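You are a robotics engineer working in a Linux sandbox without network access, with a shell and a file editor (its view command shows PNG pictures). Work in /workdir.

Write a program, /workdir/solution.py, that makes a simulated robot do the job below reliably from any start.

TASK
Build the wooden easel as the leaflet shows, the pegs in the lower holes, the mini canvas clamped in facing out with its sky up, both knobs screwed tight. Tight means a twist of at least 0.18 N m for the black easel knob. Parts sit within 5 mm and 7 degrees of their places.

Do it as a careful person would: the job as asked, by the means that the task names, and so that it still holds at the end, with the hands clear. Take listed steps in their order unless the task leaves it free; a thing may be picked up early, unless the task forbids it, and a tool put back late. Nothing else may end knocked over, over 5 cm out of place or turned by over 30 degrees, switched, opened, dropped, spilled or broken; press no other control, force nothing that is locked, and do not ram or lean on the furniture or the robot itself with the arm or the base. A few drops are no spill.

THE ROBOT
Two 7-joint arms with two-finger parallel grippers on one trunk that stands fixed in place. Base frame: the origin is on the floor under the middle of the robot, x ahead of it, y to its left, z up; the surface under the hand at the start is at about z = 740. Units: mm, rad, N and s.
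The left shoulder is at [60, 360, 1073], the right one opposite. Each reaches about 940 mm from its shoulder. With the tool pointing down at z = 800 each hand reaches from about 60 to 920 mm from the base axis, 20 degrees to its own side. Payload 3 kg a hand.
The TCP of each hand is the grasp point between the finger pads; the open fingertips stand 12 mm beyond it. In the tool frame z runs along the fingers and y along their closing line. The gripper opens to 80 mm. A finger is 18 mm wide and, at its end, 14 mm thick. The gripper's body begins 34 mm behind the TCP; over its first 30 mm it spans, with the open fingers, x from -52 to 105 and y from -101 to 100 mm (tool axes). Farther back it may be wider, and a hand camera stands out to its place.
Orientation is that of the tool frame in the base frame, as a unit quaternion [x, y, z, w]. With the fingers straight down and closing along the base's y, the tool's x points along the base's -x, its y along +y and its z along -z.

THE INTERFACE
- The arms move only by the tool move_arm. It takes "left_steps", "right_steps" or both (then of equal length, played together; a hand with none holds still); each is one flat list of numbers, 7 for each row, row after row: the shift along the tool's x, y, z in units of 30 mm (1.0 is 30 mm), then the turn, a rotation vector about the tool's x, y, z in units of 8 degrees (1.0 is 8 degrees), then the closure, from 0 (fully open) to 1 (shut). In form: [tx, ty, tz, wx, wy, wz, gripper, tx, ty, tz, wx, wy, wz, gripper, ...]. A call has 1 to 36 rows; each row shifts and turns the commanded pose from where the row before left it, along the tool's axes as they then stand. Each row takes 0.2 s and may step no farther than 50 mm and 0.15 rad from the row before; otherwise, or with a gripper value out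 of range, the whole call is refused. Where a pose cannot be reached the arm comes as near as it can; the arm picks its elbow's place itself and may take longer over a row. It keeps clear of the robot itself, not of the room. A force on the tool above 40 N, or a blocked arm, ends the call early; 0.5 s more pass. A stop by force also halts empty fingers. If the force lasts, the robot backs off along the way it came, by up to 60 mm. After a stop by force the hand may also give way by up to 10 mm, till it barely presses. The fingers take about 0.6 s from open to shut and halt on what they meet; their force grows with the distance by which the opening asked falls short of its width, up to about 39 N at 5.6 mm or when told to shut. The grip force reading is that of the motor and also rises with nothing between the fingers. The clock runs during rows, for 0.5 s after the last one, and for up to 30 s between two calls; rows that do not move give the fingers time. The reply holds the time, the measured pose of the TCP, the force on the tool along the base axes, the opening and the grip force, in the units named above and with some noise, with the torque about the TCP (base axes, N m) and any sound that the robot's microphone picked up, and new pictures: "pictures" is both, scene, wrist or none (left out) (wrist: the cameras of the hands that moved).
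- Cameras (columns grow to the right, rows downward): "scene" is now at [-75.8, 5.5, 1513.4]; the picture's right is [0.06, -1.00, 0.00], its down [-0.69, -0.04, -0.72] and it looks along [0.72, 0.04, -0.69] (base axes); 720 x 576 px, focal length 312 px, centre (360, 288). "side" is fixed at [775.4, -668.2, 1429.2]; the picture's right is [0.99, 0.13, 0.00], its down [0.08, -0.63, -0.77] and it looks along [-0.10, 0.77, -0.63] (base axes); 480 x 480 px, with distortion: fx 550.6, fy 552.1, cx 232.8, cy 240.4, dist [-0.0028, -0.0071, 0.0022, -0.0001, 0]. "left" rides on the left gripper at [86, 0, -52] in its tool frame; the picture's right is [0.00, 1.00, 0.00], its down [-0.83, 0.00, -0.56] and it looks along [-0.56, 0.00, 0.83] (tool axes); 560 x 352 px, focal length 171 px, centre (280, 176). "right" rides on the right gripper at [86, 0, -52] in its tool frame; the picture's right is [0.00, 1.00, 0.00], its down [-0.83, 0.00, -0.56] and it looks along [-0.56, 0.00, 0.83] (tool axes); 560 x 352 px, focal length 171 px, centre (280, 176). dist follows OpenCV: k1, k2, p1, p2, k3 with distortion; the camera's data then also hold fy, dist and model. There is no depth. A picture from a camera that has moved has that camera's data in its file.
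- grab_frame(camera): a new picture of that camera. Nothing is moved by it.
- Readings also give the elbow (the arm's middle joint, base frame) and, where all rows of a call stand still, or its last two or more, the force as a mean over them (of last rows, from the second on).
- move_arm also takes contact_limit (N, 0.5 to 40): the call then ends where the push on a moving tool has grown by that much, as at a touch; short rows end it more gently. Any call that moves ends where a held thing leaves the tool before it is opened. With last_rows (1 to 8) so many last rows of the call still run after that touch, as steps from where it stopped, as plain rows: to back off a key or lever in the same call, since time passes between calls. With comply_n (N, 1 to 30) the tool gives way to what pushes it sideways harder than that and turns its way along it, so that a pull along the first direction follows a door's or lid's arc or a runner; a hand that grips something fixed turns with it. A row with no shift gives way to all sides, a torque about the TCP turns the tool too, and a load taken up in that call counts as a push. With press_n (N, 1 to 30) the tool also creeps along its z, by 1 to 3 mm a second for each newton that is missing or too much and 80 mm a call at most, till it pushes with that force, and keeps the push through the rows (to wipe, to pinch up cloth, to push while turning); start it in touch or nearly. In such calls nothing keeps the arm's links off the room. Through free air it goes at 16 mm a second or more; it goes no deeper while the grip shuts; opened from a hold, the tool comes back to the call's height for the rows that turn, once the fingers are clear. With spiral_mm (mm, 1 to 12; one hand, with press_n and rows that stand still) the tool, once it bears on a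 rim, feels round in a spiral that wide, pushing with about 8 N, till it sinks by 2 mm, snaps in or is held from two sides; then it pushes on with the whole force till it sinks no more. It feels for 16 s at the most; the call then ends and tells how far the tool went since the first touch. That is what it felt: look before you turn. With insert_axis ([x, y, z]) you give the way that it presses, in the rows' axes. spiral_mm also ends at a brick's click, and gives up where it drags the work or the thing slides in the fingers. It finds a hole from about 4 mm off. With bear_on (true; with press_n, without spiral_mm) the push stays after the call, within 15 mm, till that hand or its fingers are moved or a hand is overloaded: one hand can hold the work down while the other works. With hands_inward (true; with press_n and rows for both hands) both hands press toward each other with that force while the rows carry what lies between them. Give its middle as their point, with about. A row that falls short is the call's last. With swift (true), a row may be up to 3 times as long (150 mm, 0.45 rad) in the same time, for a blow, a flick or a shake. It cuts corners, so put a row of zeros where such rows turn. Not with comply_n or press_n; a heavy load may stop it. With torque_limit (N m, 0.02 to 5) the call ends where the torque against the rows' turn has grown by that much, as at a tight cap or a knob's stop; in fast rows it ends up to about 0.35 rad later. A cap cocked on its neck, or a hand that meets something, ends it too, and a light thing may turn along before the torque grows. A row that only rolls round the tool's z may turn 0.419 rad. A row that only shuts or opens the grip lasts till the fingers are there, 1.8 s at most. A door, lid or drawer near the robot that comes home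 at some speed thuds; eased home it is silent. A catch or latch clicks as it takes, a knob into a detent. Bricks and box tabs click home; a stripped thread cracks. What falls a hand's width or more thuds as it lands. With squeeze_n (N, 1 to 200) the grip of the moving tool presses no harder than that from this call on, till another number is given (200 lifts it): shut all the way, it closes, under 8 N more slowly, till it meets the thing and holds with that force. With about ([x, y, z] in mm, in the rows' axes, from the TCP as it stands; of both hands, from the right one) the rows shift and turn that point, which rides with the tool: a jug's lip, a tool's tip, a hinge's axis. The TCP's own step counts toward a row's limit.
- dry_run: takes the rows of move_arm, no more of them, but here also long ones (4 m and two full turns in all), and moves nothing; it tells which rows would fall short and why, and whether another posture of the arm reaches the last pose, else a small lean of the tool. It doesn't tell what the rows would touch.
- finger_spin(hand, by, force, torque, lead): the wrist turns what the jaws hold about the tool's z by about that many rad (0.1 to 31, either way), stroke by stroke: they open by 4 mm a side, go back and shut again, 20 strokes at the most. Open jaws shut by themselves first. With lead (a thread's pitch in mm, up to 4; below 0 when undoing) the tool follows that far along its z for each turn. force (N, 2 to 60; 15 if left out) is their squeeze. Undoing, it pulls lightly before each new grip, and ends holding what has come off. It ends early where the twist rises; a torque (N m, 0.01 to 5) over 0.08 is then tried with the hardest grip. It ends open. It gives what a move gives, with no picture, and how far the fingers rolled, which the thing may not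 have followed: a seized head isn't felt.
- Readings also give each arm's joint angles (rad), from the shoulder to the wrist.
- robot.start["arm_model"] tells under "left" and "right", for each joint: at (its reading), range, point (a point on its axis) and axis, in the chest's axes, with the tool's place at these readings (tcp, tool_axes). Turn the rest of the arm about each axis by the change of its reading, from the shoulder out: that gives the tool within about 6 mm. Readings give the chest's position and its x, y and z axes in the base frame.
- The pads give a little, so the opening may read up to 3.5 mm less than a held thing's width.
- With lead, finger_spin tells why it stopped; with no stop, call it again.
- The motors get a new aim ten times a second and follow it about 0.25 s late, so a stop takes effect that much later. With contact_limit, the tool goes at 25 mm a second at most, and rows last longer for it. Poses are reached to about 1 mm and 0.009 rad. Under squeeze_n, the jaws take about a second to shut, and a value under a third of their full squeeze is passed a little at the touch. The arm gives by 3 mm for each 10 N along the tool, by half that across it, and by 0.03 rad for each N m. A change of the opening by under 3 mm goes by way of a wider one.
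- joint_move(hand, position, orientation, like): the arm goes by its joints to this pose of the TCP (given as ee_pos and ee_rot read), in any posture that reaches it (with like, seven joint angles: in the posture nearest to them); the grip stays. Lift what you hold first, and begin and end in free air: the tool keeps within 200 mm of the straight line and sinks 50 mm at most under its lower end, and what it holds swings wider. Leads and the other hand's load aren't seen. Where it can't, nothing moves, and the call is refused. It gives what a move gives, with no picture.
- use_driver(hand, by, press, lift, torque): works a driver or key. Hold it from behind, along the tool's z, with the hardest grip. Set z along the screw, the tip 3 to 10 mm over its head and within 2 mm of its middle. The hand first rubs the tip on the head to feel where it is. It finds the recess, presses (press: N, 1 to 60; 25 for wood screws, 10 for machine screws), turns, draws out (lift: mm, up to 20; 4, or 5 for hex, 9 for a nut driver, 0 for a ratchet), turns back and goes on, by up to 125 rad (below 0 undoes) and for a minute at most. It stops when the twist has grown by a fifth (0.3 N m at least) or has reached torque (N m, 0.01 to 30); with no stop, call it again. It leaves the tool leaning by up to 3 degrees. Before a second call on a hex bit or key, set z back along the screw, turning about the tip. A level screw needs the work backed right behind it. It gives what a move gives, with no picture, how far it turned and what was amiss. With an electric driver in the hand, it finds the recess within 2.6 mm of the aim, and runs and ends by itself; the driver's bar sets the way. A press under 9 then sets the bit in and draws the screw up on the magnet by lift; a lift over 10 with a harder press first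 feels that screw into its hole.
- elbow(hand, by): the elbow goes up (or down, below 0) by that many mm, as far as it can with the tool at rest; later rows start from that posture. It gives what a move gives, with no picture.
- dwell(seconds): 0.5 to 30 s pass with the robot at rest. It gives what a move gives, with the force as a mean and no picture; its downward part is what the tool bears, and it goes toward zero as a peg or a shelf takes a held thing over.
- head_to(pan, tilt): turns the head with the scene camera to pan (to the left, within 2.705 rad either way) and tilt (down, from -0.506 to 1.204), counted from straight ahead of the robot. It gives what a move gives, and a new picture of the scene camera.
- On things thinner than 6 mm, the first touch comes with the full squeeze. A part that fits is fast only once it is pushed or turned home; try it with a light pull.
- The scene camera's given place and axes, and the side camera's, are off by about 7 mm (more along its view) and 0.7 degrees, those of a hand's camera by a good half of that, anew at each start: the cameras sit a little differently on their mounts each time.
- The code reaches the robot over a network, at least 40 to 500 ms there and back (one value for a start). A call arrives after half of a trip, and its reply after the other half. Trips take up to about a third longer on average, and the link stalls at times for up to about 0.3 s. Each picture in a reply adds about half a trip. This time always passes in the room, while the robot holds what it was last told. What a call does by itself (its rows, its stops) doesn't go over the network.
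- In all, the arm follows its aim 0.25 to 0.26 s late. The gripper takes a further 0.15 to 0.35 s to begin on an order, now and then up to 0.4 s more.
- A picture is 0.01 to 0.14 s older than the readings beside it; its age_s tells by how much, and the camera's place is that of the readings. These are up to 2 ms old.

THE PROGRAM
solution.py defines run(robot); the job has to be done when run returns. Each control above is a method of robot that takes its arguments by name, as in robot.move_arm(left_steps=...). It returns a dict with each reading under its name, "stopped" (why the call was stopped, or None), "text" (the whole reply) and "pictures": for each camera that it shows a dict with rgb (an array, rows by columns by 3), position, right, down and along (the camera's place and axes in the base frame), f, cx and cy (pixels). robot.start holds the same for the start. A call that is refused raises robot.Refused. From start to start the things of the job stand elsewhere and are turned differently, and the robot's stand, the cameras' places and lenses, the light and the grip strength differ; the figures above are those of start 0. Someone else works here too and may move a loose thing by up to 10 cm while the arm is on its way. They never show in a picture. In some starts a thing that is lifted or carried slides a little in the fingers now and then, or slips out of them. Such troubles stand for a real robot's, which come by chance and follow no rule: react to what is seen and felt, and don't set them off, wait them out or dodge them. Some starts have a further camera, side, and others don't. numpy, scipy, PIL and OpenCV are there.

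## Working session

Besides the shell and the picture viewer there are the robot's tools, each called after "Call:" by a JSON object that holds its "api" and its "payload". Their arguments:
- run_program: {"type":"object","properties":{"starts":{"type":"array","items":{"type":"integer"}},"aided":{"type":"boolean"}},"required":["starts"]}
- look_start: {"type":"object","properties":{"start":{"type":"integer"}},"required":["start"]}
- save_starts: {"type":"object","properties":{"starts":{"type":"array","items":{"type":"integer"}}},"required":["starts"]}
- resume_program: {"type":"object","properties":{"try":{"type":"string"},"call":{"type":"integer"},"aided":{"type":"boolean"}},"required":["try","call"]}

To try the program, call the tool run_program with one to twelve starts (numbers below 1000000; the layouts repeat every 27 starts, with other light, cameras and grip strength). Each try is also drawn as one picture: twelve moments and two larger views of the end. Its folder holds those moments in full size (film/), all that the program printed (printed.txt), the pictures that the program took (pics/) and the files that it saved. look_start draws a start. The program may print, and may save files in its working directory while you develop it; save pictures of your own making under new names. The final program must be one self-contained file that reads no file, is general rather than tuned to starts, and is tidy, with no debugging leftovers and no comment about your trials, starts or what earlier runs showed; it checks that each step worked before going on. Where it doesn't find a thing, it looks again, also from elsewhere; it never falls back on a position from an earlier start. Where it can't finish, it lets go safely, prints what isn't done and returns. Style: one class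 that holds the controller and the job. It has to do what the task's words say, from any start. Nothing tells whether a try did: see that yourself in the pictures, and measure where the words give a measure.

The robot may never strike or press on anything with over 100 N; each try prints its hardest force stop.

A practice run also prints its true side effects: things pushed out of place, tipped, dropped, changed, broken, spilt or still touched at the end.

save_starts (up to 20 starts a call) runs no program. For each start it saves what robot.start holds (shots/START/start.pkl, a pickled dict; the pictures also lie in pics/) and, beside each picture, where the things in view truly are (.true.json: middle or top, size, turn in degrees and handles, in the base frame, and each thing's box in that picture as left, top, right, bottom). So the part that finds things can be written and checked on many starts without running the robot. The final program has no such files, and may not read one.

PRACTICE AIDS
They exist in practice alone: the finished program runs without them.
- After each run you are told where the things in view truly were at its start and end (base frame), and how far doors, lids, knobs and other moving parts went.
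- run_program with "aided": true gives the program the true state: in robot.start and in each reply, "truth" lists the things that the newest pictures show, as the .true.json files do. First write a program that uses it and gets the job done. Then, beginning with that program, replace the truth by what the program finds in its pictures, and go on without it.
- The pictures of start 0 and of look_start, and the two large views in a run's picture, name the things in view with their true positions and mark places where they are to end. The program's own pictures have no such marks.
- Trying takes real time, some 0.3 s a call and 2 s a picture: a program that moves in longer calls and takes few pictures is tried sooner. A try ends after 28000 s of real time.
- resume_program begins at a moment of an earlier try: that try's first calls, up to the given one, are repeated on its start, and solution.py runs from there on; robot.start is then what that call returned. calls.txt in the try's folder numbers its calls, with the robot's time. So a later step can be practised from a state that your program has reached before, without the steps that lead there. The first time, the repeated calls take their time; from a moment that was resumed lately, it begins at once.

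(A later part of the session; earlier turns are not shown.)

```bash
cd /workdir && ls && wc -l src/*.py && cat b.sh && cat x_cap.py && cat x_log.py
```

```text
allplan.sh
b.sh
dev.py
e1.py
e10.py
e11.py
e12.py
e13.py
e14.py
e2.py
e3.py
e4.py
e5.py
e6.py
e7.py
e8.py
e9.py
e_1.py
e_10.py
e_2.py
e_3.py
e_4.py
e_5.py
e_6.py
e_7.py
e_8.py
e_9.py
e_c10a.py
e_c10b.py
e_c10c.py
e_c10d.py
e_c10e.py
e_c10f.py
e_common.py
ed.py
endpics.py
ex1.py
fake.py
fit1.py
geo.py
kin.py
lg.sh
lib0.py
load.py
mont.py
ortho.py
pics
plotlay.py
res.py
runs
shots
solution.py
src
src_old10
src_old11
src_old4
src_old6
src_old7
src_old8
src_old9
start0
t_26.py
t_a.py
t_aim.py
t_aim2.py
t_cal.py
t_cal2.py
t_cal3.py
t_can.py
t_ch.py
t_col.py
t_conf.py
t_dbg.py
t_drops.py
t_ev.py
t_ev2.py
t_f.py
t_fake.py
t_fall.py
t_fallen.py
t_ff.py
t_g.py
t_k1.py
t_k2.py
t_kin.py
t_knob.py
t_lay.py
t_link.py
t_peg.py
t_pegs.py
t_plan.py
t_raw.py
t_site.py
t_st.py
t_stuck.py
t_tab.py
t_track.py
t_v2.py
t_view.py
t_vis.py
t_vis2.py
t_x.py
t_zoom.py
truth.py
v
x_aim.py
x_cap.py
x_drop.py
x_lay.py
x_log.py
x_peg.py
x_slip.py
x_stop.py
x_survey.py
x_wipe.py
   244 src/a_math.py
   308 src/b_parts.py
   169 src/c_looks.py
   355 src/m_motion.py
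   454 src/n_vision.py
   596 src/s_job.py
  2126 total
cat src/*.py dev.py "$@" > solution.py
_att=Dev.attempt
def att(s,*a):
    ok=_att(s,*a); s.bad=getattr(s,'bad',0)+(not ok)
    s.row=0 if ok and a[0].__name__ not in('survey','clear_hands') else getattr(s,'row',0)+(not ok)
    if s.bad>=CAP or s.row>=4 or s.reply['t']>4500: log('CAP'); raise SystemExit
    return ok
Dev.attempt=att; CAP=7
_run0=run
def run(robot):
    try: _run0(robot)
    except SystemExit: pass

import time,traceback
LOG=open('log.txt','w'); CALLS=open('moves.txt','w')
def log(*a): print(*a,file=LOG,flush=True)
def f1(v): return ','.join('%.1f'%x for x in v)
def six(T): return f1(T[:3,3])+'|'+f1(np.degrees(rotvec(T[:3,:3])))
class Dev(Easel):
    truth=(); calls=0; pics=0
    def note(s,reply):
        s.calls+=1; r=super().note(reply)
        h=getattr(s,'cur','left'); print(s.calls-1,'%.1f'%reply['t'],h[0],f1(s.tool[h][:3,3]),'F',f1(reply[h+'_ft_force']),'T',f1(10*np.array(reply[h+'_torque'])),'w%.1f'%s.width[h],'STOP' if reply.get('stopped') else '','>'.join(f.name for f in traceback.extract_stack()[-6:-1] if f.name not in('drive','line','attempt','run')),file=CALLS,flush=True)
        st=reply.get('stopped'); heard=[l for l in reply.get('text','').split('\n') if 'heard' in l.lower()]
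        if (st and 'as much as was asked' not in st) or heard: log('   ! c%d'%s.calls,st,heard)
        return r
    def drive(s,hand,*a,**k): s.cur=hand; return super().drive(hand,*a,**k)
    def go(s,hand,path):
        q=path and s.follow(hand,[path],s.joints[hand])[1][0,-1]
        try: super().go(hand,path)
        finally:
            if path and np.abs(q-s.joints[hand]).max()>0.15: log('   stray c%d n%d'%(s.calls,len(path)),hand,f1(q),f1(s.joints[hand]))
    def look(s,hand):
        o=s.robot.grab_frame(camera=hand); s.calls+=1; s.pics+=1; s.truth=o.get('truth') or (); s.recent={t['name']+str(np.round(np.array(t['centre'])/9)):t for t in s.truth}|(s.recent if getattr(s,'at',0)==s.calls-1 else {}); s.at=s.calls; s.truth=list(s.recent.values()); p=o['pictures'][hand]
        v=s.view_of(hand,p); v.n=s.pics; s.seen={(t['name'],tuple(t['centre'])):t for t in s.truth}|getattr(s,'seen',{})
        d=dict(p); d['rgb']=cv2.imencode('.png',p['rgb'])[1]
        st={k:x for k,x in s.__dict__.items() if k not in('robot','seen','last')}
        pickle.dump((hand,d,st),open('view%03d.pkl'%s.pics,'wb')); s.last=v
        return v
    def terr(s,p):
        if p.pose is None: return 'NONE'
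        c=[t for t in s.truth if KIND.get(t['name'])==p.kind]
        if not c: return '?'
        pts=apply(p.pose,[lattice(SOLIDS[p.kind]).min(0),lattice(SOLIDS[p.kind]).max(0)]).mean(0)
        t=min(c,key=lambda t:np.linalg.norm(pts-t['centre'])); return 'e'+f1(pts-t['centre'])+(' y%.1f t%.0f/%s'%((heading(p.pose)-t['yaw']+90)%180-90,np.degrees(np.arccos(p.pose[2,2])),t['tilt']) if p.kind not in SPINS else ' t%s'%t['tilt'])
    def recognise(s,views):
        t=time.process_time(); super().recognise(views); T=world(s.seen.values())
        log('survey c%d t%.0f cpu%.0f views%d room%d'%(s.calls,s.reply['t'],time.process_time()-t,len(views),len(s.room)),*[six(s.mounting[h]) for h in HANDS])
        log('  ',' '.join('%s %.2f %s'%(p.kind[:3],s.support(views,p) if p.pose is not None else 0,err(p,T)) for p in s.parts if p.seat is None))
    def survey(s): s.seen={}; super().survey()
    def best_of(s,*a,**k): s.merit=super().best_of(*a,**k); return s.merit
    def confirm(s,hand,part,spread=0):
        was=part.pose
        try: super().confirm(hand,part,spread)
        finally: log('  confirm v%d m%.2f d%s %s'%(s.pics,s.merit,f1(apart(was,part.pose)) if part.pose is not None else '-',s.terr(part)))
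    def take(s,plan):
        g=plan.grip; e=plan.way.poses[-1]@bulk(plan.part.kind)[0]
        log('TAKE c%d t%.0f %s %s %s%d'%(s.calls,s.reply['t'],plan.part.kind,plan.hand,g.mode,g.cost),'' if hasattr(plan.way,'turn') else '>%d,%d,%d'%(*e[:2,3],heading(e)))
        super().take(plan); log('  held w%.1f f%.0f'%(s.width[plan.hand],s.reply[plan.hand+'_finger_force']),six(s.in_tool[plan.hand]@g.pose))
    def inspect(s,views,*more):
        b=s.base.pose; ps=[p for f in more for p in f.parts]; was=[p.pose for p in ps]; s.merits=[]
        try: return super().inspect(views,*more)
        finally:
            if s.base.pose is not None: log('  inspect v%d m%s base d%s %s'%(s.pics,f1(10*np.array(s.merits)),f1(apart(b,s.base.pose)),s.terr(s.base)),*['%s d%s %s'%(p.kind,f1((inverse(w)@p.pose)[:3,3]),s.terr(p)) for p,w in zip(ps,was)],'lean',*[f1(apply(u.seat,(0,0,236))[:2]-u.step.seat[:2,3]) for u in s.fitted('upright')])
            else: log('  inspect v%d m%s'%(s.pics,f1(10*np.array(s.merits))))
    def state(s): return {k:x for k,x in s.__dict__.items() if k not in('robot','last','seen','truth')}
    def persist(s,*a):
        s.count=getattr(s,'count',-1)+1
        if s.count<getattr(s,'first',0): return True
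        s.task=s.count; pickle.dump(s.state(),open('task%d.pkl'%s.task,'wb')); return super().persist(*a)
    def support(s,views,part):
        m=super().support(views,part); s.merits=getattr(s,'merits',[])[-5:]+[m]; return m
    def look_over(s):
        try: super().look_over()
        finally: log('   final',*['%s %s/%.0f'%(p.kind[:3],f1((inverse(p.step.seat)@p.seat)[:3,3]),apart(p.seat,p.step.seat)[1]) for p in s.parts if p.seat is not None])
    def push(s,hand,frame,height,force,step=1.0):
        a=s.offset(hand,frame); r=super().push(hand,frame,height,force,step)
        if height<a[2]: log('    push %s>%.0f: %s F%s'%(f1(a),height,f1(s.offset(hand,frame)),f1(s.reply[hand+'_ft_force'])))
        return r
    def plug(s,hand,step,angle):
        r=super().plug(hand,step,angle); log('    plug',r,f1(s.offset(hand,s.rail()@step.seat))); return r
    def attempt(s,action,*a):
        try: action(*a)
        except (RuntimeError,s.robot.Refused) as e:
            log('TROUBLE c%d'%s.calls,e,'@','>'.join(f.name for f in traceback.extract_tb(e.__traceback__)[1:])); print('Trouble:',e)
            pickle.dump(s.state(),open('trouble%d.pkl'%s.calls,'wb')); return False
        return True
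def run(robot):
    if 'STATE' in globals():
        import base64,zlib
        s=Dev.__new__(Dev); s.__dict__=pickle.loads(zlib.decompress(base64.b64decode(STATE))); s.robot=robot; s.seen={}
        for p in s.parts:
            if p.seat is not None: p.step=min((q for q in STEPS if q.kind==p.kind),key=lambda q:apart(q.seat,p.step.seat)[0])
        s.first,s.count=s.task,-1; s.run()
    else: s=Dev(robot); s.run()
    log('END t%.0f cpu%.0f'%(s.reply['t'],time.process_time()),sum(p.seat is not None for p in s.parts))
```

```bash
cd /workdir && cat src/s_job.py | head -520
```

```text
    # ------------------------------------------------------------ taking, carrying and letting go

    def confirm(self, hand, part, spread=0):
        """Looks at a loose part and takes up its exact place; spread widens the search (mm)."""
        starts = [moved(part.pose, spread * np.array([x, y, 0])) for x, y in FEELING[:7 if spread else 1]]
        merit = self.best_of([self.look(hand)], part, starts, 2.5, 3 if spread else 1.5)
        if merit < (FOUND if part.kind in SPINS else SURE):
            self.place(part, None)
            raise RuntimeError('the %s is not where it was' % part.kind)

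    def take(self, plan):
        part, hand, grip = plan.part, plan.hand, plan.grip
        self.grip[hand], self.opening[hand], part.pose = grip, grip.opening, part.pose @ plan.spin
        at = part.pose @ grip.slack @ grip.pose
        self.travel(hand, at @ HOVER, [at])
        self.confirm(hand, part)
        part.home, at, self.at_work[hand] = part.pose, part.pose @ grip.slack @ grip.pose, True
        self.failed.append((hand, id(grip)))    # until it has worked
        if grip.mode == 'press':
            self.line(hand, moved(at, 8 * Z))
            if self.line(hand, moved(at, -6 * Z), step=1.5, contact_limit=2):
                raise RuntimeError('the fingers do not feel the %s' % part.kind)
            self.line(hand, moved(self.aim[hand], -5.5 * Z))
        else:
            self.line(hand, at @ shift(z=-32))
            self.settle(hand, at @ shift(z=-32), 1.5)
            if not self.line(hand, at, step=4, contact_limit=4):
                if apart(self.tool[hand], at)[0] > 3.5:
                    raise RuntimeError('the hand meets something on its way to the %s' % part.kind)
                self.line(hand, moved(self.aim[hand], 0.8 * Z))
            else:
                self.settle(hand, at)
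            self.fingers(hand, 0, squeeze_n=8 if grip.mode == 'soft' else 200)
            if abs(self.width[hand] - grip.width) > (3 if grip.mode == 'firm' else 9):
                raise RuntimeError('the fingers did not close on the %s' % part.kind)
            self.place(part, part.pose @ grip.slack)
        if part.kind not in SPINS:
            self.confirm(hand, part)
        self.in_tool[hand] = inverse(self.aim[hand]) @ part.pose
        if grip.mode == 'firm':     # the pads centre the part and square it up
            off = inverse(self.tool[hand]) @ part.pose @ grip.pose
            self.in_tool[hand] = twist(np.r_[off[:3, 3] * (1, 0, 1), rotvec(off[:3, :3]) * Y]) @ inverse(grip.pose)
        self.held[hand] = part
        self.failed.pop()
        if grip.lift and not self.line(hand, moved(self.aim[hand], grip.lift * Z), step=8):
            raise RuntimeError('the %s does not lift' % part.kind)

    def holding(self, hand, T):
        """The tool's pose with the held part at T."""
        return T @ inverse(self.in_tool[hand])

    def offset(self, hand, frame):
        return (inverse(frame) @ self.held[hand].pose)[:3, 3]

    def carry(self, hand, poses, then=()):
        tools = [self.holding(hand, T) for T in (*poses, *then)]
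        if self.grip[hand].lift:
            self.travel(hand, tools[0], tools[1:])
        if len(poses) > 1 and not self.drive(hand, through([self.aim[hand], *tools[1:len(poses)]], 8, 4)):
            raise RuntimeError('the %s was stopped on its way' % self.held[hand].kind)

    def bring(self, hand, T):
        self.line(hand, self.holding(hand, T), step=10)
        self.settle(hand, self.holding(hand, T), 0.4)

    def push(self, hand, frame, height, force, step=1.0):
        """Moves the held part along the frame's z to a height, or till it is stopped. Tells how far it got."""
        goal = moved(self.aim[hand], (height - self.offset(hand, frame)[2]) * frame[:3, 2])
        self.line(hand, goal, step, contact_limit=force)
        return self.offset(hand, frame)[2]

    def let_go(self, hand, back=45):
        grip, self.held[hand] = self.grip[hand], None
        if grip.mode == 'press':
            self.line(hand, moved(self.aim[hand], 15 * Z), step=5)
        else:
            self.fingers(hand, grip.opening, squeeze_n=200)
        self.withdraw(hand, back)

    def withdraw(self, hand, back=45):
        self.line(hand, self.aim[hand] @ shift(z=-20), step=5)
        self.line(hand, self.aim[hand] @ shift(z=20 - back))
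        self.at_work[hand] = False

    def set_down(self, hand, T):
        """Lowers the held part on to the table at T, lets go and looks whether it stays there."""
        part, level = self.held[hand], pose(T[:3, 3])
        if self.grip[hand].lift:
            self.settle(hand, self.aim[hand])
            height = self.push(hand, level, -8, 1.5 if part.kind == 'peg' else 3, 1.5 if part.kind == 'peg' else 3)
            if height > (7 if part.kind == 'peg' else 20):
                raise RuntimeError('the %s does not reach the table' % part.kind)
        self.let_go(hand, 45 if self.grip[hand].lift else 70)
        self.place(part, levelled(part.kind, T))
        self.confirm(hand, part, apart(T, part.pose)[1] // 3 if self.grip[hand].lift else 12)

    def relocate(self, plan):
        """Moves a part on the table. Tells whether there was a plan for it."""
        if plan:
            self.take(plan)
            self.carry(plan.hand, plan.way.poses[:-1], plan.way.poses[-1:])
            self.set_down(plan.hand, plan.way.poses[-1])
            self.rest(plan.hand)
        return bool(plan)

    # ------------------------------------------------------------ making room

    def on_free_table(self, part, poses, gap, more=()):
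        """The gap between the part and other things at each pose; 0 where it is too small or off the table."""
        poses, ample = np.array(poses), 110 if fallen(part.kind, part.pose) else 60 if part.kind == 'peg' else 32
        gaps = clearance(poses, self.shape(part), self.surroundings(part) + list(more), ample)
        margins = self.inside_table(apply_all(poses, lattice(SOLIDS[part.kind]))).min(1)
        return np.where((gaps >= gap) & (margins > (-4 if part is self.base else 5)), gaps, 0)

    def level_way(self, part, goal, angle, lift, cost):
        """The way that takes the part level over the table, turning by the angle; None if it is not free."""
        middle = (part.pose @ bulk(part.kind)[0])[:3, 3]
        travel = (goal @ bulk(part.kind)[0])[:3, 3] - middle
        poses = [pose(middle + t * travel + lift * Z) @ turn(Z, t * angle) @ pose(-middle) @ part.pose
                 for t in np.linspace(0, 1, 9)]
        gaps = clearance(through(poses, 10, 4), self.shape(part), self.surroundings(part), 10)
        at_start = clearance(poses[0], self.shape(part), self.surroundings(part), 10)[0]
        if gaps.min() < min(8, at_start - 0.5):
            return None
        return SimpleNamespace(poses=poses + [moved(poses[-1], -lift * Z)], cost=cost)

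    def grip_cost(self, part, poses, hands=HANDS):
        """For each of the part's poses, the cost of the best grip; only plain ones count unless it has fallen over."""
        grips = [grip for grip in grips_of(part.kind, poses[0]) if grip.cost == 0 or fallen(part.kind, poses[0])]
        costs = [self.ease(hand, part, np.array(poses) @ spin, grips) + [grip.cost for grip in grips]
                 for hand in hands for spin in spins_of(part.kind)[::3]]
        return np.min(costs, (0, 2))

    def able_hands(self, part, poses, grips):
        """The hands that can hold the part at each of the poses; failing that, both."""
        return [hand for hand in HANDS if all(
            self.ease(hand, part, T @ spins_of(part.kind)[::2], grips, True).min() < np.inf for T in poses)] or HANDS

    def open_steps(self, kind):
        return [step for step in STEPS if step.kind == kind and not self.is_done(step)]

    def later_plans(self, part, T):
        """Plans that take the part from T to each of its open seats, when the easel has got that far."""
        future = self.future()
        others = [other for other in self.known([part, self.base])
                  if other.seat is None and clearance(other.pose, SOLIDS[other.kind], future)[0] > 0]
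        base, twin = copy.copy(self.base), copy.copy(part)
        base.pose, twin.pose = self.site, T
        for step in self.open_steps(part.kind):
            trial = self.imagine(placed(self.site, built(step.number)))
            trial.base, trial.parts = base, [base, twin, *others]
            yield trial.plan_step(step, [twin])

    def spots(self, part, keep_out):
        """Ways to free places on the table from which the part can be taken easily."""
        kind = part.kind
        flat = shift() if kind in SPINS else levelled(kind, part.pose)
        length = (flat @ bulk(kind)[0])[:3, bulk(kind)[1].argmax()]
        flat = grounded(kind, turn(Z, -np.degrees(np.arctan2(length[1], length[0]))) @ flat, TABLE * Z)
        places = list(itertools.product(range(540, 801, 30), range(-560, 661, 20),
                                        [0] if kind in SPINS else [0, 90, 180, 270]))
        poses = np.array([shift(x, y) @ turn(Z, angle) @ flat for x, y, angle in places])
        gaps, middles = self.on_free_table(part, poses, 20, keep_out), middle_of(kind, poses)
        away = np.linalg.norm(middles - self.site[:3, 3], axis=1)
        stretch = np.min([np.linalg.norm((middles - self.arm[hand].points[1])[:, :2], axis=1)
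                          for hand in self.able_hands(part, [part.pose], grips_of(kind, part.pose))], 0)
        costs = ((-0.08 if kind == 'upright' else 0.03) * away - gaps + 0.5 * np.maximum(stretch - 700, 0)
                 + 0.5 * np.maximum(80 - self.inside_table(middles), 0) + 0.1 * np.maximum(middles[:, 0] - 680, 0))
        best = {tuple(np.array(places[i]) // 60): i for i in np.argsort(-costs) if gaps[i]}
        best = np.array(list(best.values()), int)
        if len(best):
            seats = [self.site @ RAIL @ step.seat for step in self.open_steps(kind) if kind == 'knob']
            hands = self.able_hands(part, seats, GRIPS[kind][:1])
            costs[best] += self.imagine(self.future()).grip_cost(part, poses[best], hands)
        good, tried = [], []
        for i in best[np.argsort(costs[best])]:
            if len(tried) == 16 or len(good) == 4 or costs[i] == np.inf:
                break
            if all(max(apart(poses[i], T)) > 35 + 4 * len(tried) for T in tried):
                tried.append(poses[i])
                if kind == 'canvas' or all(self.later_plans(part, poses[i])):
                    good.append(i)
        return [SimpleNamespace(poses=[moved(T, 45 * Z), T], cost=costs[i] + cost)
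                for i in good for T, cost in self.layings(part, poses[i]) if cost < np.inf]

    def layings(self, part, T):
        """Poses, with their costs, in which to put the part down at T. A small part that has fallen over
        may have to be turned up in stages; from a slight lean it tips the rest of the way by itself."""
        if part.kind not in SPINS:
            yield T, 0
        for tilt in TILTS.get(part.kind, ()):
            poses = [grounded(part.kind, turn(Z, angle) @ turn(Y, tilt), T[:3, 3]) for angle in range(0, 360, 45)]
            if abs(tilt) < 20:
                yield from ((each, abs(tilt)) for each in poses if tilt == 0 or fallen(part.kind, part.pose))
            elif abs(tilt) < 20 + np.degrees(np.arccos(0.999 * part.pose[2, 2])):
                yield from zip(poses, self.improved(part, poses))

    def improved(self, part, poses):
        """The cost of gripping the part after it was left at each pose; infinite where that is no gain."""
        now, *costs = self.grip_cost(part, [part.pose] + [levelled(part.kind, T) for T in poses])
        return [cost if cost < now - 20 else np.inf for cost in np.minimum(costs, 500)]

    def draw_near(self, part):
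        """Slides a part that the fingers cannot get at to where they can. Tells whether it could."""
        goals = [moved(part.pose, apply(turn(Z, angle), distance * X))
                 for distance in (30, 60, 100, 150, 200) for angle in ROUND]
        goals = [goal for goal, gap in zip(goals, self.on_free_table(part, goals, 15)) if gap]
        ways = [self.level_way(part, goal, 0, 0, cost + 0.1 * apart(goal, part.pose)[0])
                for goal, cost in zip(goals, self.improved(part, goals)) if cost < np.inf]
        drags = [drag for drag in DRAGS.get(part.kind, ()) if part.pose[2, :3] @ drag.face > 0.8]
        return self.relocate(self.choose(part, drags, list(filter(None, ways))))

    def put_aside(self, part, keep_out):
        """Moves the part to a free place. Tells whether a hand could get at it."""
        return self.relocate(self.choose(part, grips_of(part.kind, part.pose), self.spots(part, keep_out)))

    def future(self):
        """The room that the easel will take."""
        return placed(self.site, SOLIDS['base'] + built(3))

    def corridor(self):
        """The room that the base needs on its way to the site, and the hands around it there."""
        stations = np.linspace(self.base.pose[:3, 3], self.site[:3, 3], 4)
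        sweep = [box((-r, -s, 0), (r, s, 60), pose(at))
                 for at in stations for r, s in ((145, 85), (85, 145), (120, 120))]
        around = [box((-150, -140, 0), (150, 110, 300), self.site)]
        return around + sweep if apart(self.base.pose, self.site)[0] > 40 else around

    def choose_site(self):
        """A place near the robot where both hands can work on the easel, its front to the robot."""
        others = [part for part in self.known(self.group(self.base)) if part.kind not in ('upright', 'peg')]
        sites = np.array([shift(x, y, TABLE) @ turn(Z, -90) for x in range(610, 681, 5) for y in range(-60, 101, 10)])
        gaps = clearance(sites, SOLIDS['base'], self.room + self.solids(others), 25)
        margins = self.inside_table(apply_all(sites, lattice(SOLIDS['base']))).min(1)
        costs = (0.5 * sites[:, 0, 3] + 0.4 * np.abs(sites[:, 1, 3] + 10) - gaps + 2 * np.maximum(6 - margins, 0)
                 + 1000 * ((gaps < 10) | (margins < -3)))
        best = np.argsort(costs)[:40]
        nearer = 'left' if sum(knob.pose[1, 3] for knob in self.loose('knob')) > 0 else 'right'
        for step in STEPS[-2:]:     # the knobs' seats are the hardest to reach
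            tools = sites[best] @ RAIL @ step.seat @ GRIPS['knob'][0].pose @ HOVER @ turn(Z, 180)
            short = {hand: self.postures(hand, tools)[1].max(1) < 0.07 for hand in HANDS}
            costs[best] += short[nearer] * (20 + 100 * short[OTHER[nearer]])
        self.site = sites[best[np.argmin(costs[best])]]

    def clear_site(self):
        self.choose_site()
        for _ in range(8):
            corridor = self.corridor()
            in_way = [part for kind in ('upright', 'peg') for part in self.loose(kind)
                      if clearance(part.pose, SOLIDS[part.kind], corridor)[0] < 0]
            if not (any(self.put_aside(part, corridor) for part in in_way) or any(map(self.draw_near, in_way))):
                return

    def set_base(self):
        """Brings the base to the site, if need be in several moves."""
        base = self.base
        for _ in range(6):
            self.clear_site()
            distance, angle = apart(base.pose, self.site)
            if distance < 12 and angle < 3:
                self.site = base.pose
                return
            angle = (heading(self.site) - heading(base.pose) + 180) % 360 - 180
            angles = [angle] + [angle - np.copysign(360, angle)] * int(abs(angle) > 120)
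            ways = {'carry': [], 'drag': []}
            for whole, share, turned in itertools.product(angles, (1, 0.75, 0.5, 0.3), (1, 0.7, 0.4, 0)):
                goal = moved(base.pose, share * (self.site - base.pose)[:3, 3]) @ turn(Z, turned * whole)
                cost = (1 - share) * distance + (1 - turned) * abs(whole) + 80 * (share * turned < 1)
                if self.on_free_table(base, [goal], 8)[0]:
                    lifted = (self.level_way(base, goal, turned * whole, lift, cost + lift) for lift in (12, 35, 65))
                    ways['carry'].append(next(filter(None, lifted), None))
                    ways['drag'].append(self.level_way(base, goal, turned * whole, 0, cost))
            plan = (self.choose(base, GRIPS['base'], list(filter(None, ways['carry'])))
                    or self.choose(base, DRAGS['base'], list(filter(None, ways['drag']))))
            if not self.relocate(plan):
                break
        raise RuntimeError('the base cannot be brought near')

    def gather_pegs(self):
        """Brings forward the pegs that could not be reached past the erected easel."""
        for peg in self.loose('peg'):
            costs = [plan.grip.cost if plan else np.inf for plan in self.later_plans(peg, peg.pose)]
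            if max(costs) > 30 and not self.put_aside(peg, self.corridor()) and max(costs) == np.inf:
                self.reach_past_canvas(peg)

    def reach_past_canvas(self, peg):
        """Stands the canvas on the table for a while, to get at a peg that is behind it."""
        canvas = self.loose('canvas')[0]
        home = canvas.pose
        for stand in self.loose('stand'):       # it leans in its slot, but has to go back straight
            seen = inverse(stand.pose) @ canvas.pose
            home = stand.pose @ shift(seen[0, 3], 0, 12) @ turn(Z, 180 * (seen[0, 0] < 0))
        shoulder = self.arm['right' if peg.pose[1, 3] < 0 else 'left'].points[1]
        reach = [box((-70, -70, 0), (70, 70, 200), pose(at * (1, 1, 0) + TABLE * Z))
                 for at in np.linspace(peg.pose[:3, 3], shoulder, 12)[:4]]
        if not self.put_aside(canvas, reach + grown(self.future(), 10)):
            raise RuntimeError('no hand gets at a peg')
        moved_peg = self.put_aside(peg, self.corridor() + grown(placed(home, SOLIDS['canvas']), 30))
        back = SimpleNamespace(poses=[moved(home, 45 * Z), home], cost=0)
        self.relocate(self.choose(canvas, GRIPS['canvas'], [back]))
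        if not moved_peg:
            raise RuntimeError('no hand gets at a peg')

    # ------------------------------------------------------------ fitting the parts

    def rail(self):
        return self.base.pose @ RAIL

    def fitted(self, kind):
        return [part for part in self.group(self.base) if part.kind == kind]

    def is_done(self, step):
        return any(part.seat is not None and part.step is step for part in self.parts)

    def plan_step(self, step, parts):
        seat = self.rail() @ step.seat
        start = seat @ shift(0, step.aside, step.top + 16)
        ways = [SimpleNamespace(poses=[start @ turn(Z, angle), seat @ turn(Z, angle)], cost=0, turn=angle)
                for angle in step.turns]
        grips = [grip for grip in GRIPS[step.kind] if grip.fits]
        return next(filter(None, (self.choose(part, grips, ways) for part in parts)), None)

    def inspect(self, views, *more):
        """Finds how the easel and each of its parts stand, and fits further freedoms to the same views.

        Tells how well the views bear out the parts that these freedoms move."""
        group = self.group(self.base)
        for part in group[1:]:
            part.seat = part.step.seat
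        self.place(self.base, self.base.pose)
        easel = self.sliding(group, 1.5, 0.7)
        plays = [self.freedom([part], part.pose @ shift(z=SOCKET / 2), *PLAY[part.kind]) for part in group[1:]]
        loose = [play for play in plays if play.parts[0].kind in ('upright', 'peg', 'canvas')]
        mounting = dict(self.mounting)
        self.fit(views, [easel, *self.wobble(), *plays, *more], scan=[easel, *loose, *more])
        merits = [max(self.support(views, part) for part in group[:4])]
        merits += [self.support(views, freedom.parts[0]) for freedom in more]
        self.mounting = mounting
        for part in group[1:]:
            part.seat = inverse(self.rail()) @ part.pose
        if merits[0] < FOUND:
            self.place(self.base, None)
            raise RuntimeError('the easel is not where it was')
        return min(merits)

    def take_aim(self, hand, step, again):
        """Looks how the held part and the easel stand to each other; if need be, from a second side too."""
        part, other, peg = self.held[hand], OTHER[hand], step.kind == 'peg'
        ends = [apply(part.pose, 2 * Z), apply(self.rail() @ step.seat, (step.top + 1) * Z)]
        sides = np.outer((1, -1), self.tool[hand][:3, 1]) - 0.7 * peg * Z
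        second = self.peer(other, ends, sides) if again or step.kind in SPINS else self.look(other)
        # The hand's own camera cannot tell how far off a small part is, and the second view may mislead:
        # so every other time, the grip is trusted in this.
        depth = 0.5 if step.kind in SPINS and (again + peg) % 2 else 1.5
        in_fingers = self.freedom([part], self.tool[hand] @ turn(Y, -45 * (depth < 1)), (1.5, 0.3, depth), (0.2, 1, 0.2))
        own = self.look(hand)
        if max(self.inspect([second, own], in_fingers), self.support([own], part)) < FOUND:
            raise RuntimeError('the %s does not lie in the fingers as it should' % part.kind)
        self.in_tool[hand] = inverse(self.tool[hand]) @ part.pose

    def opening_for(self, step):
        """The step's seat, set off by as much as the uprights lean where the part meets them."""
        rail, x = self.rail(), step.seat[0, 3]
        if step.kind == 'upright':
            return rail @ step.seat
        height = apply(step.seat, step.gate * Z)[2]
        tops = np.array(sorted(apply(part.seat, (SOCKET + height) * Z).tolist() for part in self.fitted('upright')))
        share = 0.5 + x / 120
        off = (1 - share) * tops[0] + share * tops[1] - (x, 0, height)
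        across = tops[1] - tops[0]
        return rail @ shift(*off[:2]) @ turn(Z, np.degrees(np.arctan2(across[1], across[0])) * (x == 0)) @ step.seat

    def thread(self, hand, step, angle, places):
        """Feels for the opening and pushes the held part home. Tells whether it got there."""
        mouth, seat = self.opening_for(step), self.rail() @ step.seat
        gate = step.gate
        for x, y in step.feel * np.array(places):
            self.bring(hand, mouth @ shift(x, y, step.top + 4) @ turn(Z, angle))
            height = self.push(hand, mouth, gate - 3, 3, 1 if step.top - gate < 10 else 2)
            if height < gate:
                break
            if height > step.top + 4:
                raise RuntimeError('something is in the way of the %s' % step.kind)
            self.push(hand, mouth, step.top + 4, 8, 4)
        else:
            return False
        if step.kind == 'knob':
            return self.screw(hand)
        if gate > 60:       # the uprights guide it from here
            self.line(hand, self.holding(hand, seat @ shift(z=8)), step=5, contact_limit=step.force)
        for force in (1, 1.6, 2.4):
            if self.push(hand, seat, -5, force * step.force, 1.5) < 3.5:
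                return True
            self.push(hand, seat, self.offset(hand, seat)[2] + 2, 8)
        return False

    def plug(self, hand, step, angle):
        """Sets an upright into its socket: one corner first, then straightened against two walls."""
        socket = self.rail() @ step.seat @ shift(z=SOCKET) @ turn(Z, angle)
        toward = np.sign(apply(self.in_tool[hand], [X, Y])[:, 2] - self.in_tool[hand][2, 3] + 1e-3)
        side = -toward * (1, 1) if abs(self.in_tool[hand][2, 0]) > 0.5 else -toward

        def corner_at(inward, height, lean, **options):
            T = socket @ pose((*side * inward, height)) @ turn((-side[1], side[0], 0), lean) @ pose((*-8 * side, 0))
            self.line(hand, self.holding(hand, T), **options)
            return apply(inverse(socket) @ self.held[hand].pose, (*8 * side, 0))

        corner_at(4.5, 4, 12)
        corner = corner_at(4.5, -5, 12, step=2, contact_limit=2)
        corner_at(10, corner[2] - 0.5, 12, step=2)
        corner = corner_at(10, corner[2] - 6, 12, step=2, contact_limit=3)
        corner_at(corner[:2] * side, corner[2] - 1.5, 0, step=3, degrees=2)
        return corner_at(8.3, -SOCKET - 7, 0, step=3, contact_limit=step.force)[2] < 4 - SOCKET

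    def screw(self, hand):
        """Takes a new grip, true to the stud, and turns the knob down till it is tight."""
        knob, self.held[hand] = self.held[hand], None
        self.fingers(hand, self.grip[hand].opening)
        self.settle(hand, knob.pose @ self.grip[hand].pose, 0.4)
        for _ in range(5):
            reply = self.note(self.robot.finger_spin(hand=hand, by=16, force=15, torque=0.25, lead=1.0))
            self.aim[hand] = self.tool[hand]
            if 'torque asked for' in (reply['stopped'] or ''):
                return True
        raise RuntimeError('the knob does not come tight')

    def fit_part(self, step):
        """One step of the leaflet: fetches a part, fits it and looks whether it sits."""
        if self.is_done(step):
            return
        for _ in range(5):
            parts = self.loose(step.kind)
            if not parts:
                raise RuntimeError('the %s is not to be seen' % step.kind)
            plan = self.plan_step(step, parts)
            if plan:
                break
            if not (self.put_aside(parts[0], self.corridor()) or self.draw_near(parts[0])):
                raise RuntimeError('no hand gets at the %s' % step.kind)
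        else:
            raise RuntimeError('the %s cannot be brought to its place' % step.kind)
        part, hand = plan.part, plan.hand
        self.take(plan)
        self.carry(hand, plan.way.poses[:1], plan.way.poses[1:])
        as_taken = self.in_tool[hand]
        for again, places in enumerate([FEELING[:1] + FEELING[:7]] * 2 + [FEELING] * 2):
            self.take_aim(hand, step, again)
            if (self.plug(hand, step, plan.way.turn) if step.kind == 'upright'
                    else self.thread(hand, step, plan.way.turn, places)):
                break
            self.push(hand, self.rail() @ step.seat, step.top + 10, 15, 4)
            if step.kind in SPINS:
                self.in_tool[hand] = as_taken
            self.bring(hand, plan.way.poses[0])
        else:
            raise RuntimeError('the %s does not go in' % step.kind)
        self.let_go(hand)
        if not self.sits([self.look(each) for each in HANDS], part, step, FOUND):
            raise RuntimeError('the %s does not sit in its place' % part.kind)
        self.rest(hand)

    def sits(self, views, part, step, least):
        """Whether the views show the part at the step's seat. If so, it counts as fitted."""
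        part.seat, part.step = step.seat, step
        self.place(self.base, self.base.pose)
        merit = self.inspect(views, self.freedom([part], part.pose, (0, 0, 2), (0, 0, 0)))
        if merit < least or apart(part.seat, step.seat)[0] > 4.5:
            part.seat = part.pose = None
        return part.seat is not None

    def approach(self, part, pushes, hands=HANDS):
        """Brings closed fingertips before a fitted part. Tells the hand, and its pose with the part at its seat."""
        part.pose = self.rail() @ part.step.seat
        plan = self.choose(part, pushes, [SimpleNamespace(poses=[part.pose], cost=0)], hands)
        if plan is None:
            raise RuntimeError('no hand gets at the %s' % part.kind)
        hand, push = plan.hand, part.step.seat @ plan.grip.pose
        self.opening[hand] = 0.0
        self.travel(hand, self.rail() @ push @ HOVER, [self.rail() @ push])
        self.inspect([self.look(each) for each in HANDS])
        self.settle(hand, self.rail() @ push @ HOVER)
        self.at_work[hand], self.grip[hand] = True, None
        return hand, self.rail() @ push

    def centre_canvas(self):
        """Pushes the canvas to the middle from both sides."""
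        for side in ('one side', 'other side'):
            hand, at = self.approach(self.fitted('canvas')[0], PUSHES[side])
            if self.line(hand, at @ shift(z=-5), step=2, contact_limit=5):
                self.aim[hand] = self.tool[hand]
                self.line(hand, at, step=1.5, contact_limit=5)
            short = apart(self.tool[hand], at)[0]
            self.withdraw(hand)
            self.rest(hand)
            if short > 4:
                raise RuntimeError('the canvas does not slide to the middle')

    def press_peg(self, peg, hand, slope):
        """Taps a peg home. A rising push frees one that the ledge's weight has jammed."""
        hand, at = self.approach(peg, PUSHES['head'], [hand])
        rise = slope * self.rail()[:3, 2]
        self.line(hand, at @ shift(z=-18))
        for _ in range(8):
            self.aim[hand] = self.tool[hand]
            self.line(hand, moved(at @ shift(z=-10), -4 * rise))
            self.line(hand, moved(at @ shift(z=6), 10 * rise), step=1.5, contact_limit=12)
            short = -(inverse(at) @ self.tool[hand])[2, 3]
            if short < 1.5:
                break
        self.withdraw(hand)
        if short > 4.5:
            raise RuntimeError('a peg does not go home')

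    def press_pegs(self, *slopes):
        """Pushes home the pegs, which creep out while a knob is turned. One hand holds the easel down."""
        self.holder = OTHER[self.holder]
        holder, at = self.approach(self.fitted('crown')[0], PUSHES['top'], [self.holder])
        self.line(holder, at @ shift(z=-10))
        if self.line(holder, at @ shift(z=8), step=1.5, contact_limit=2):
```

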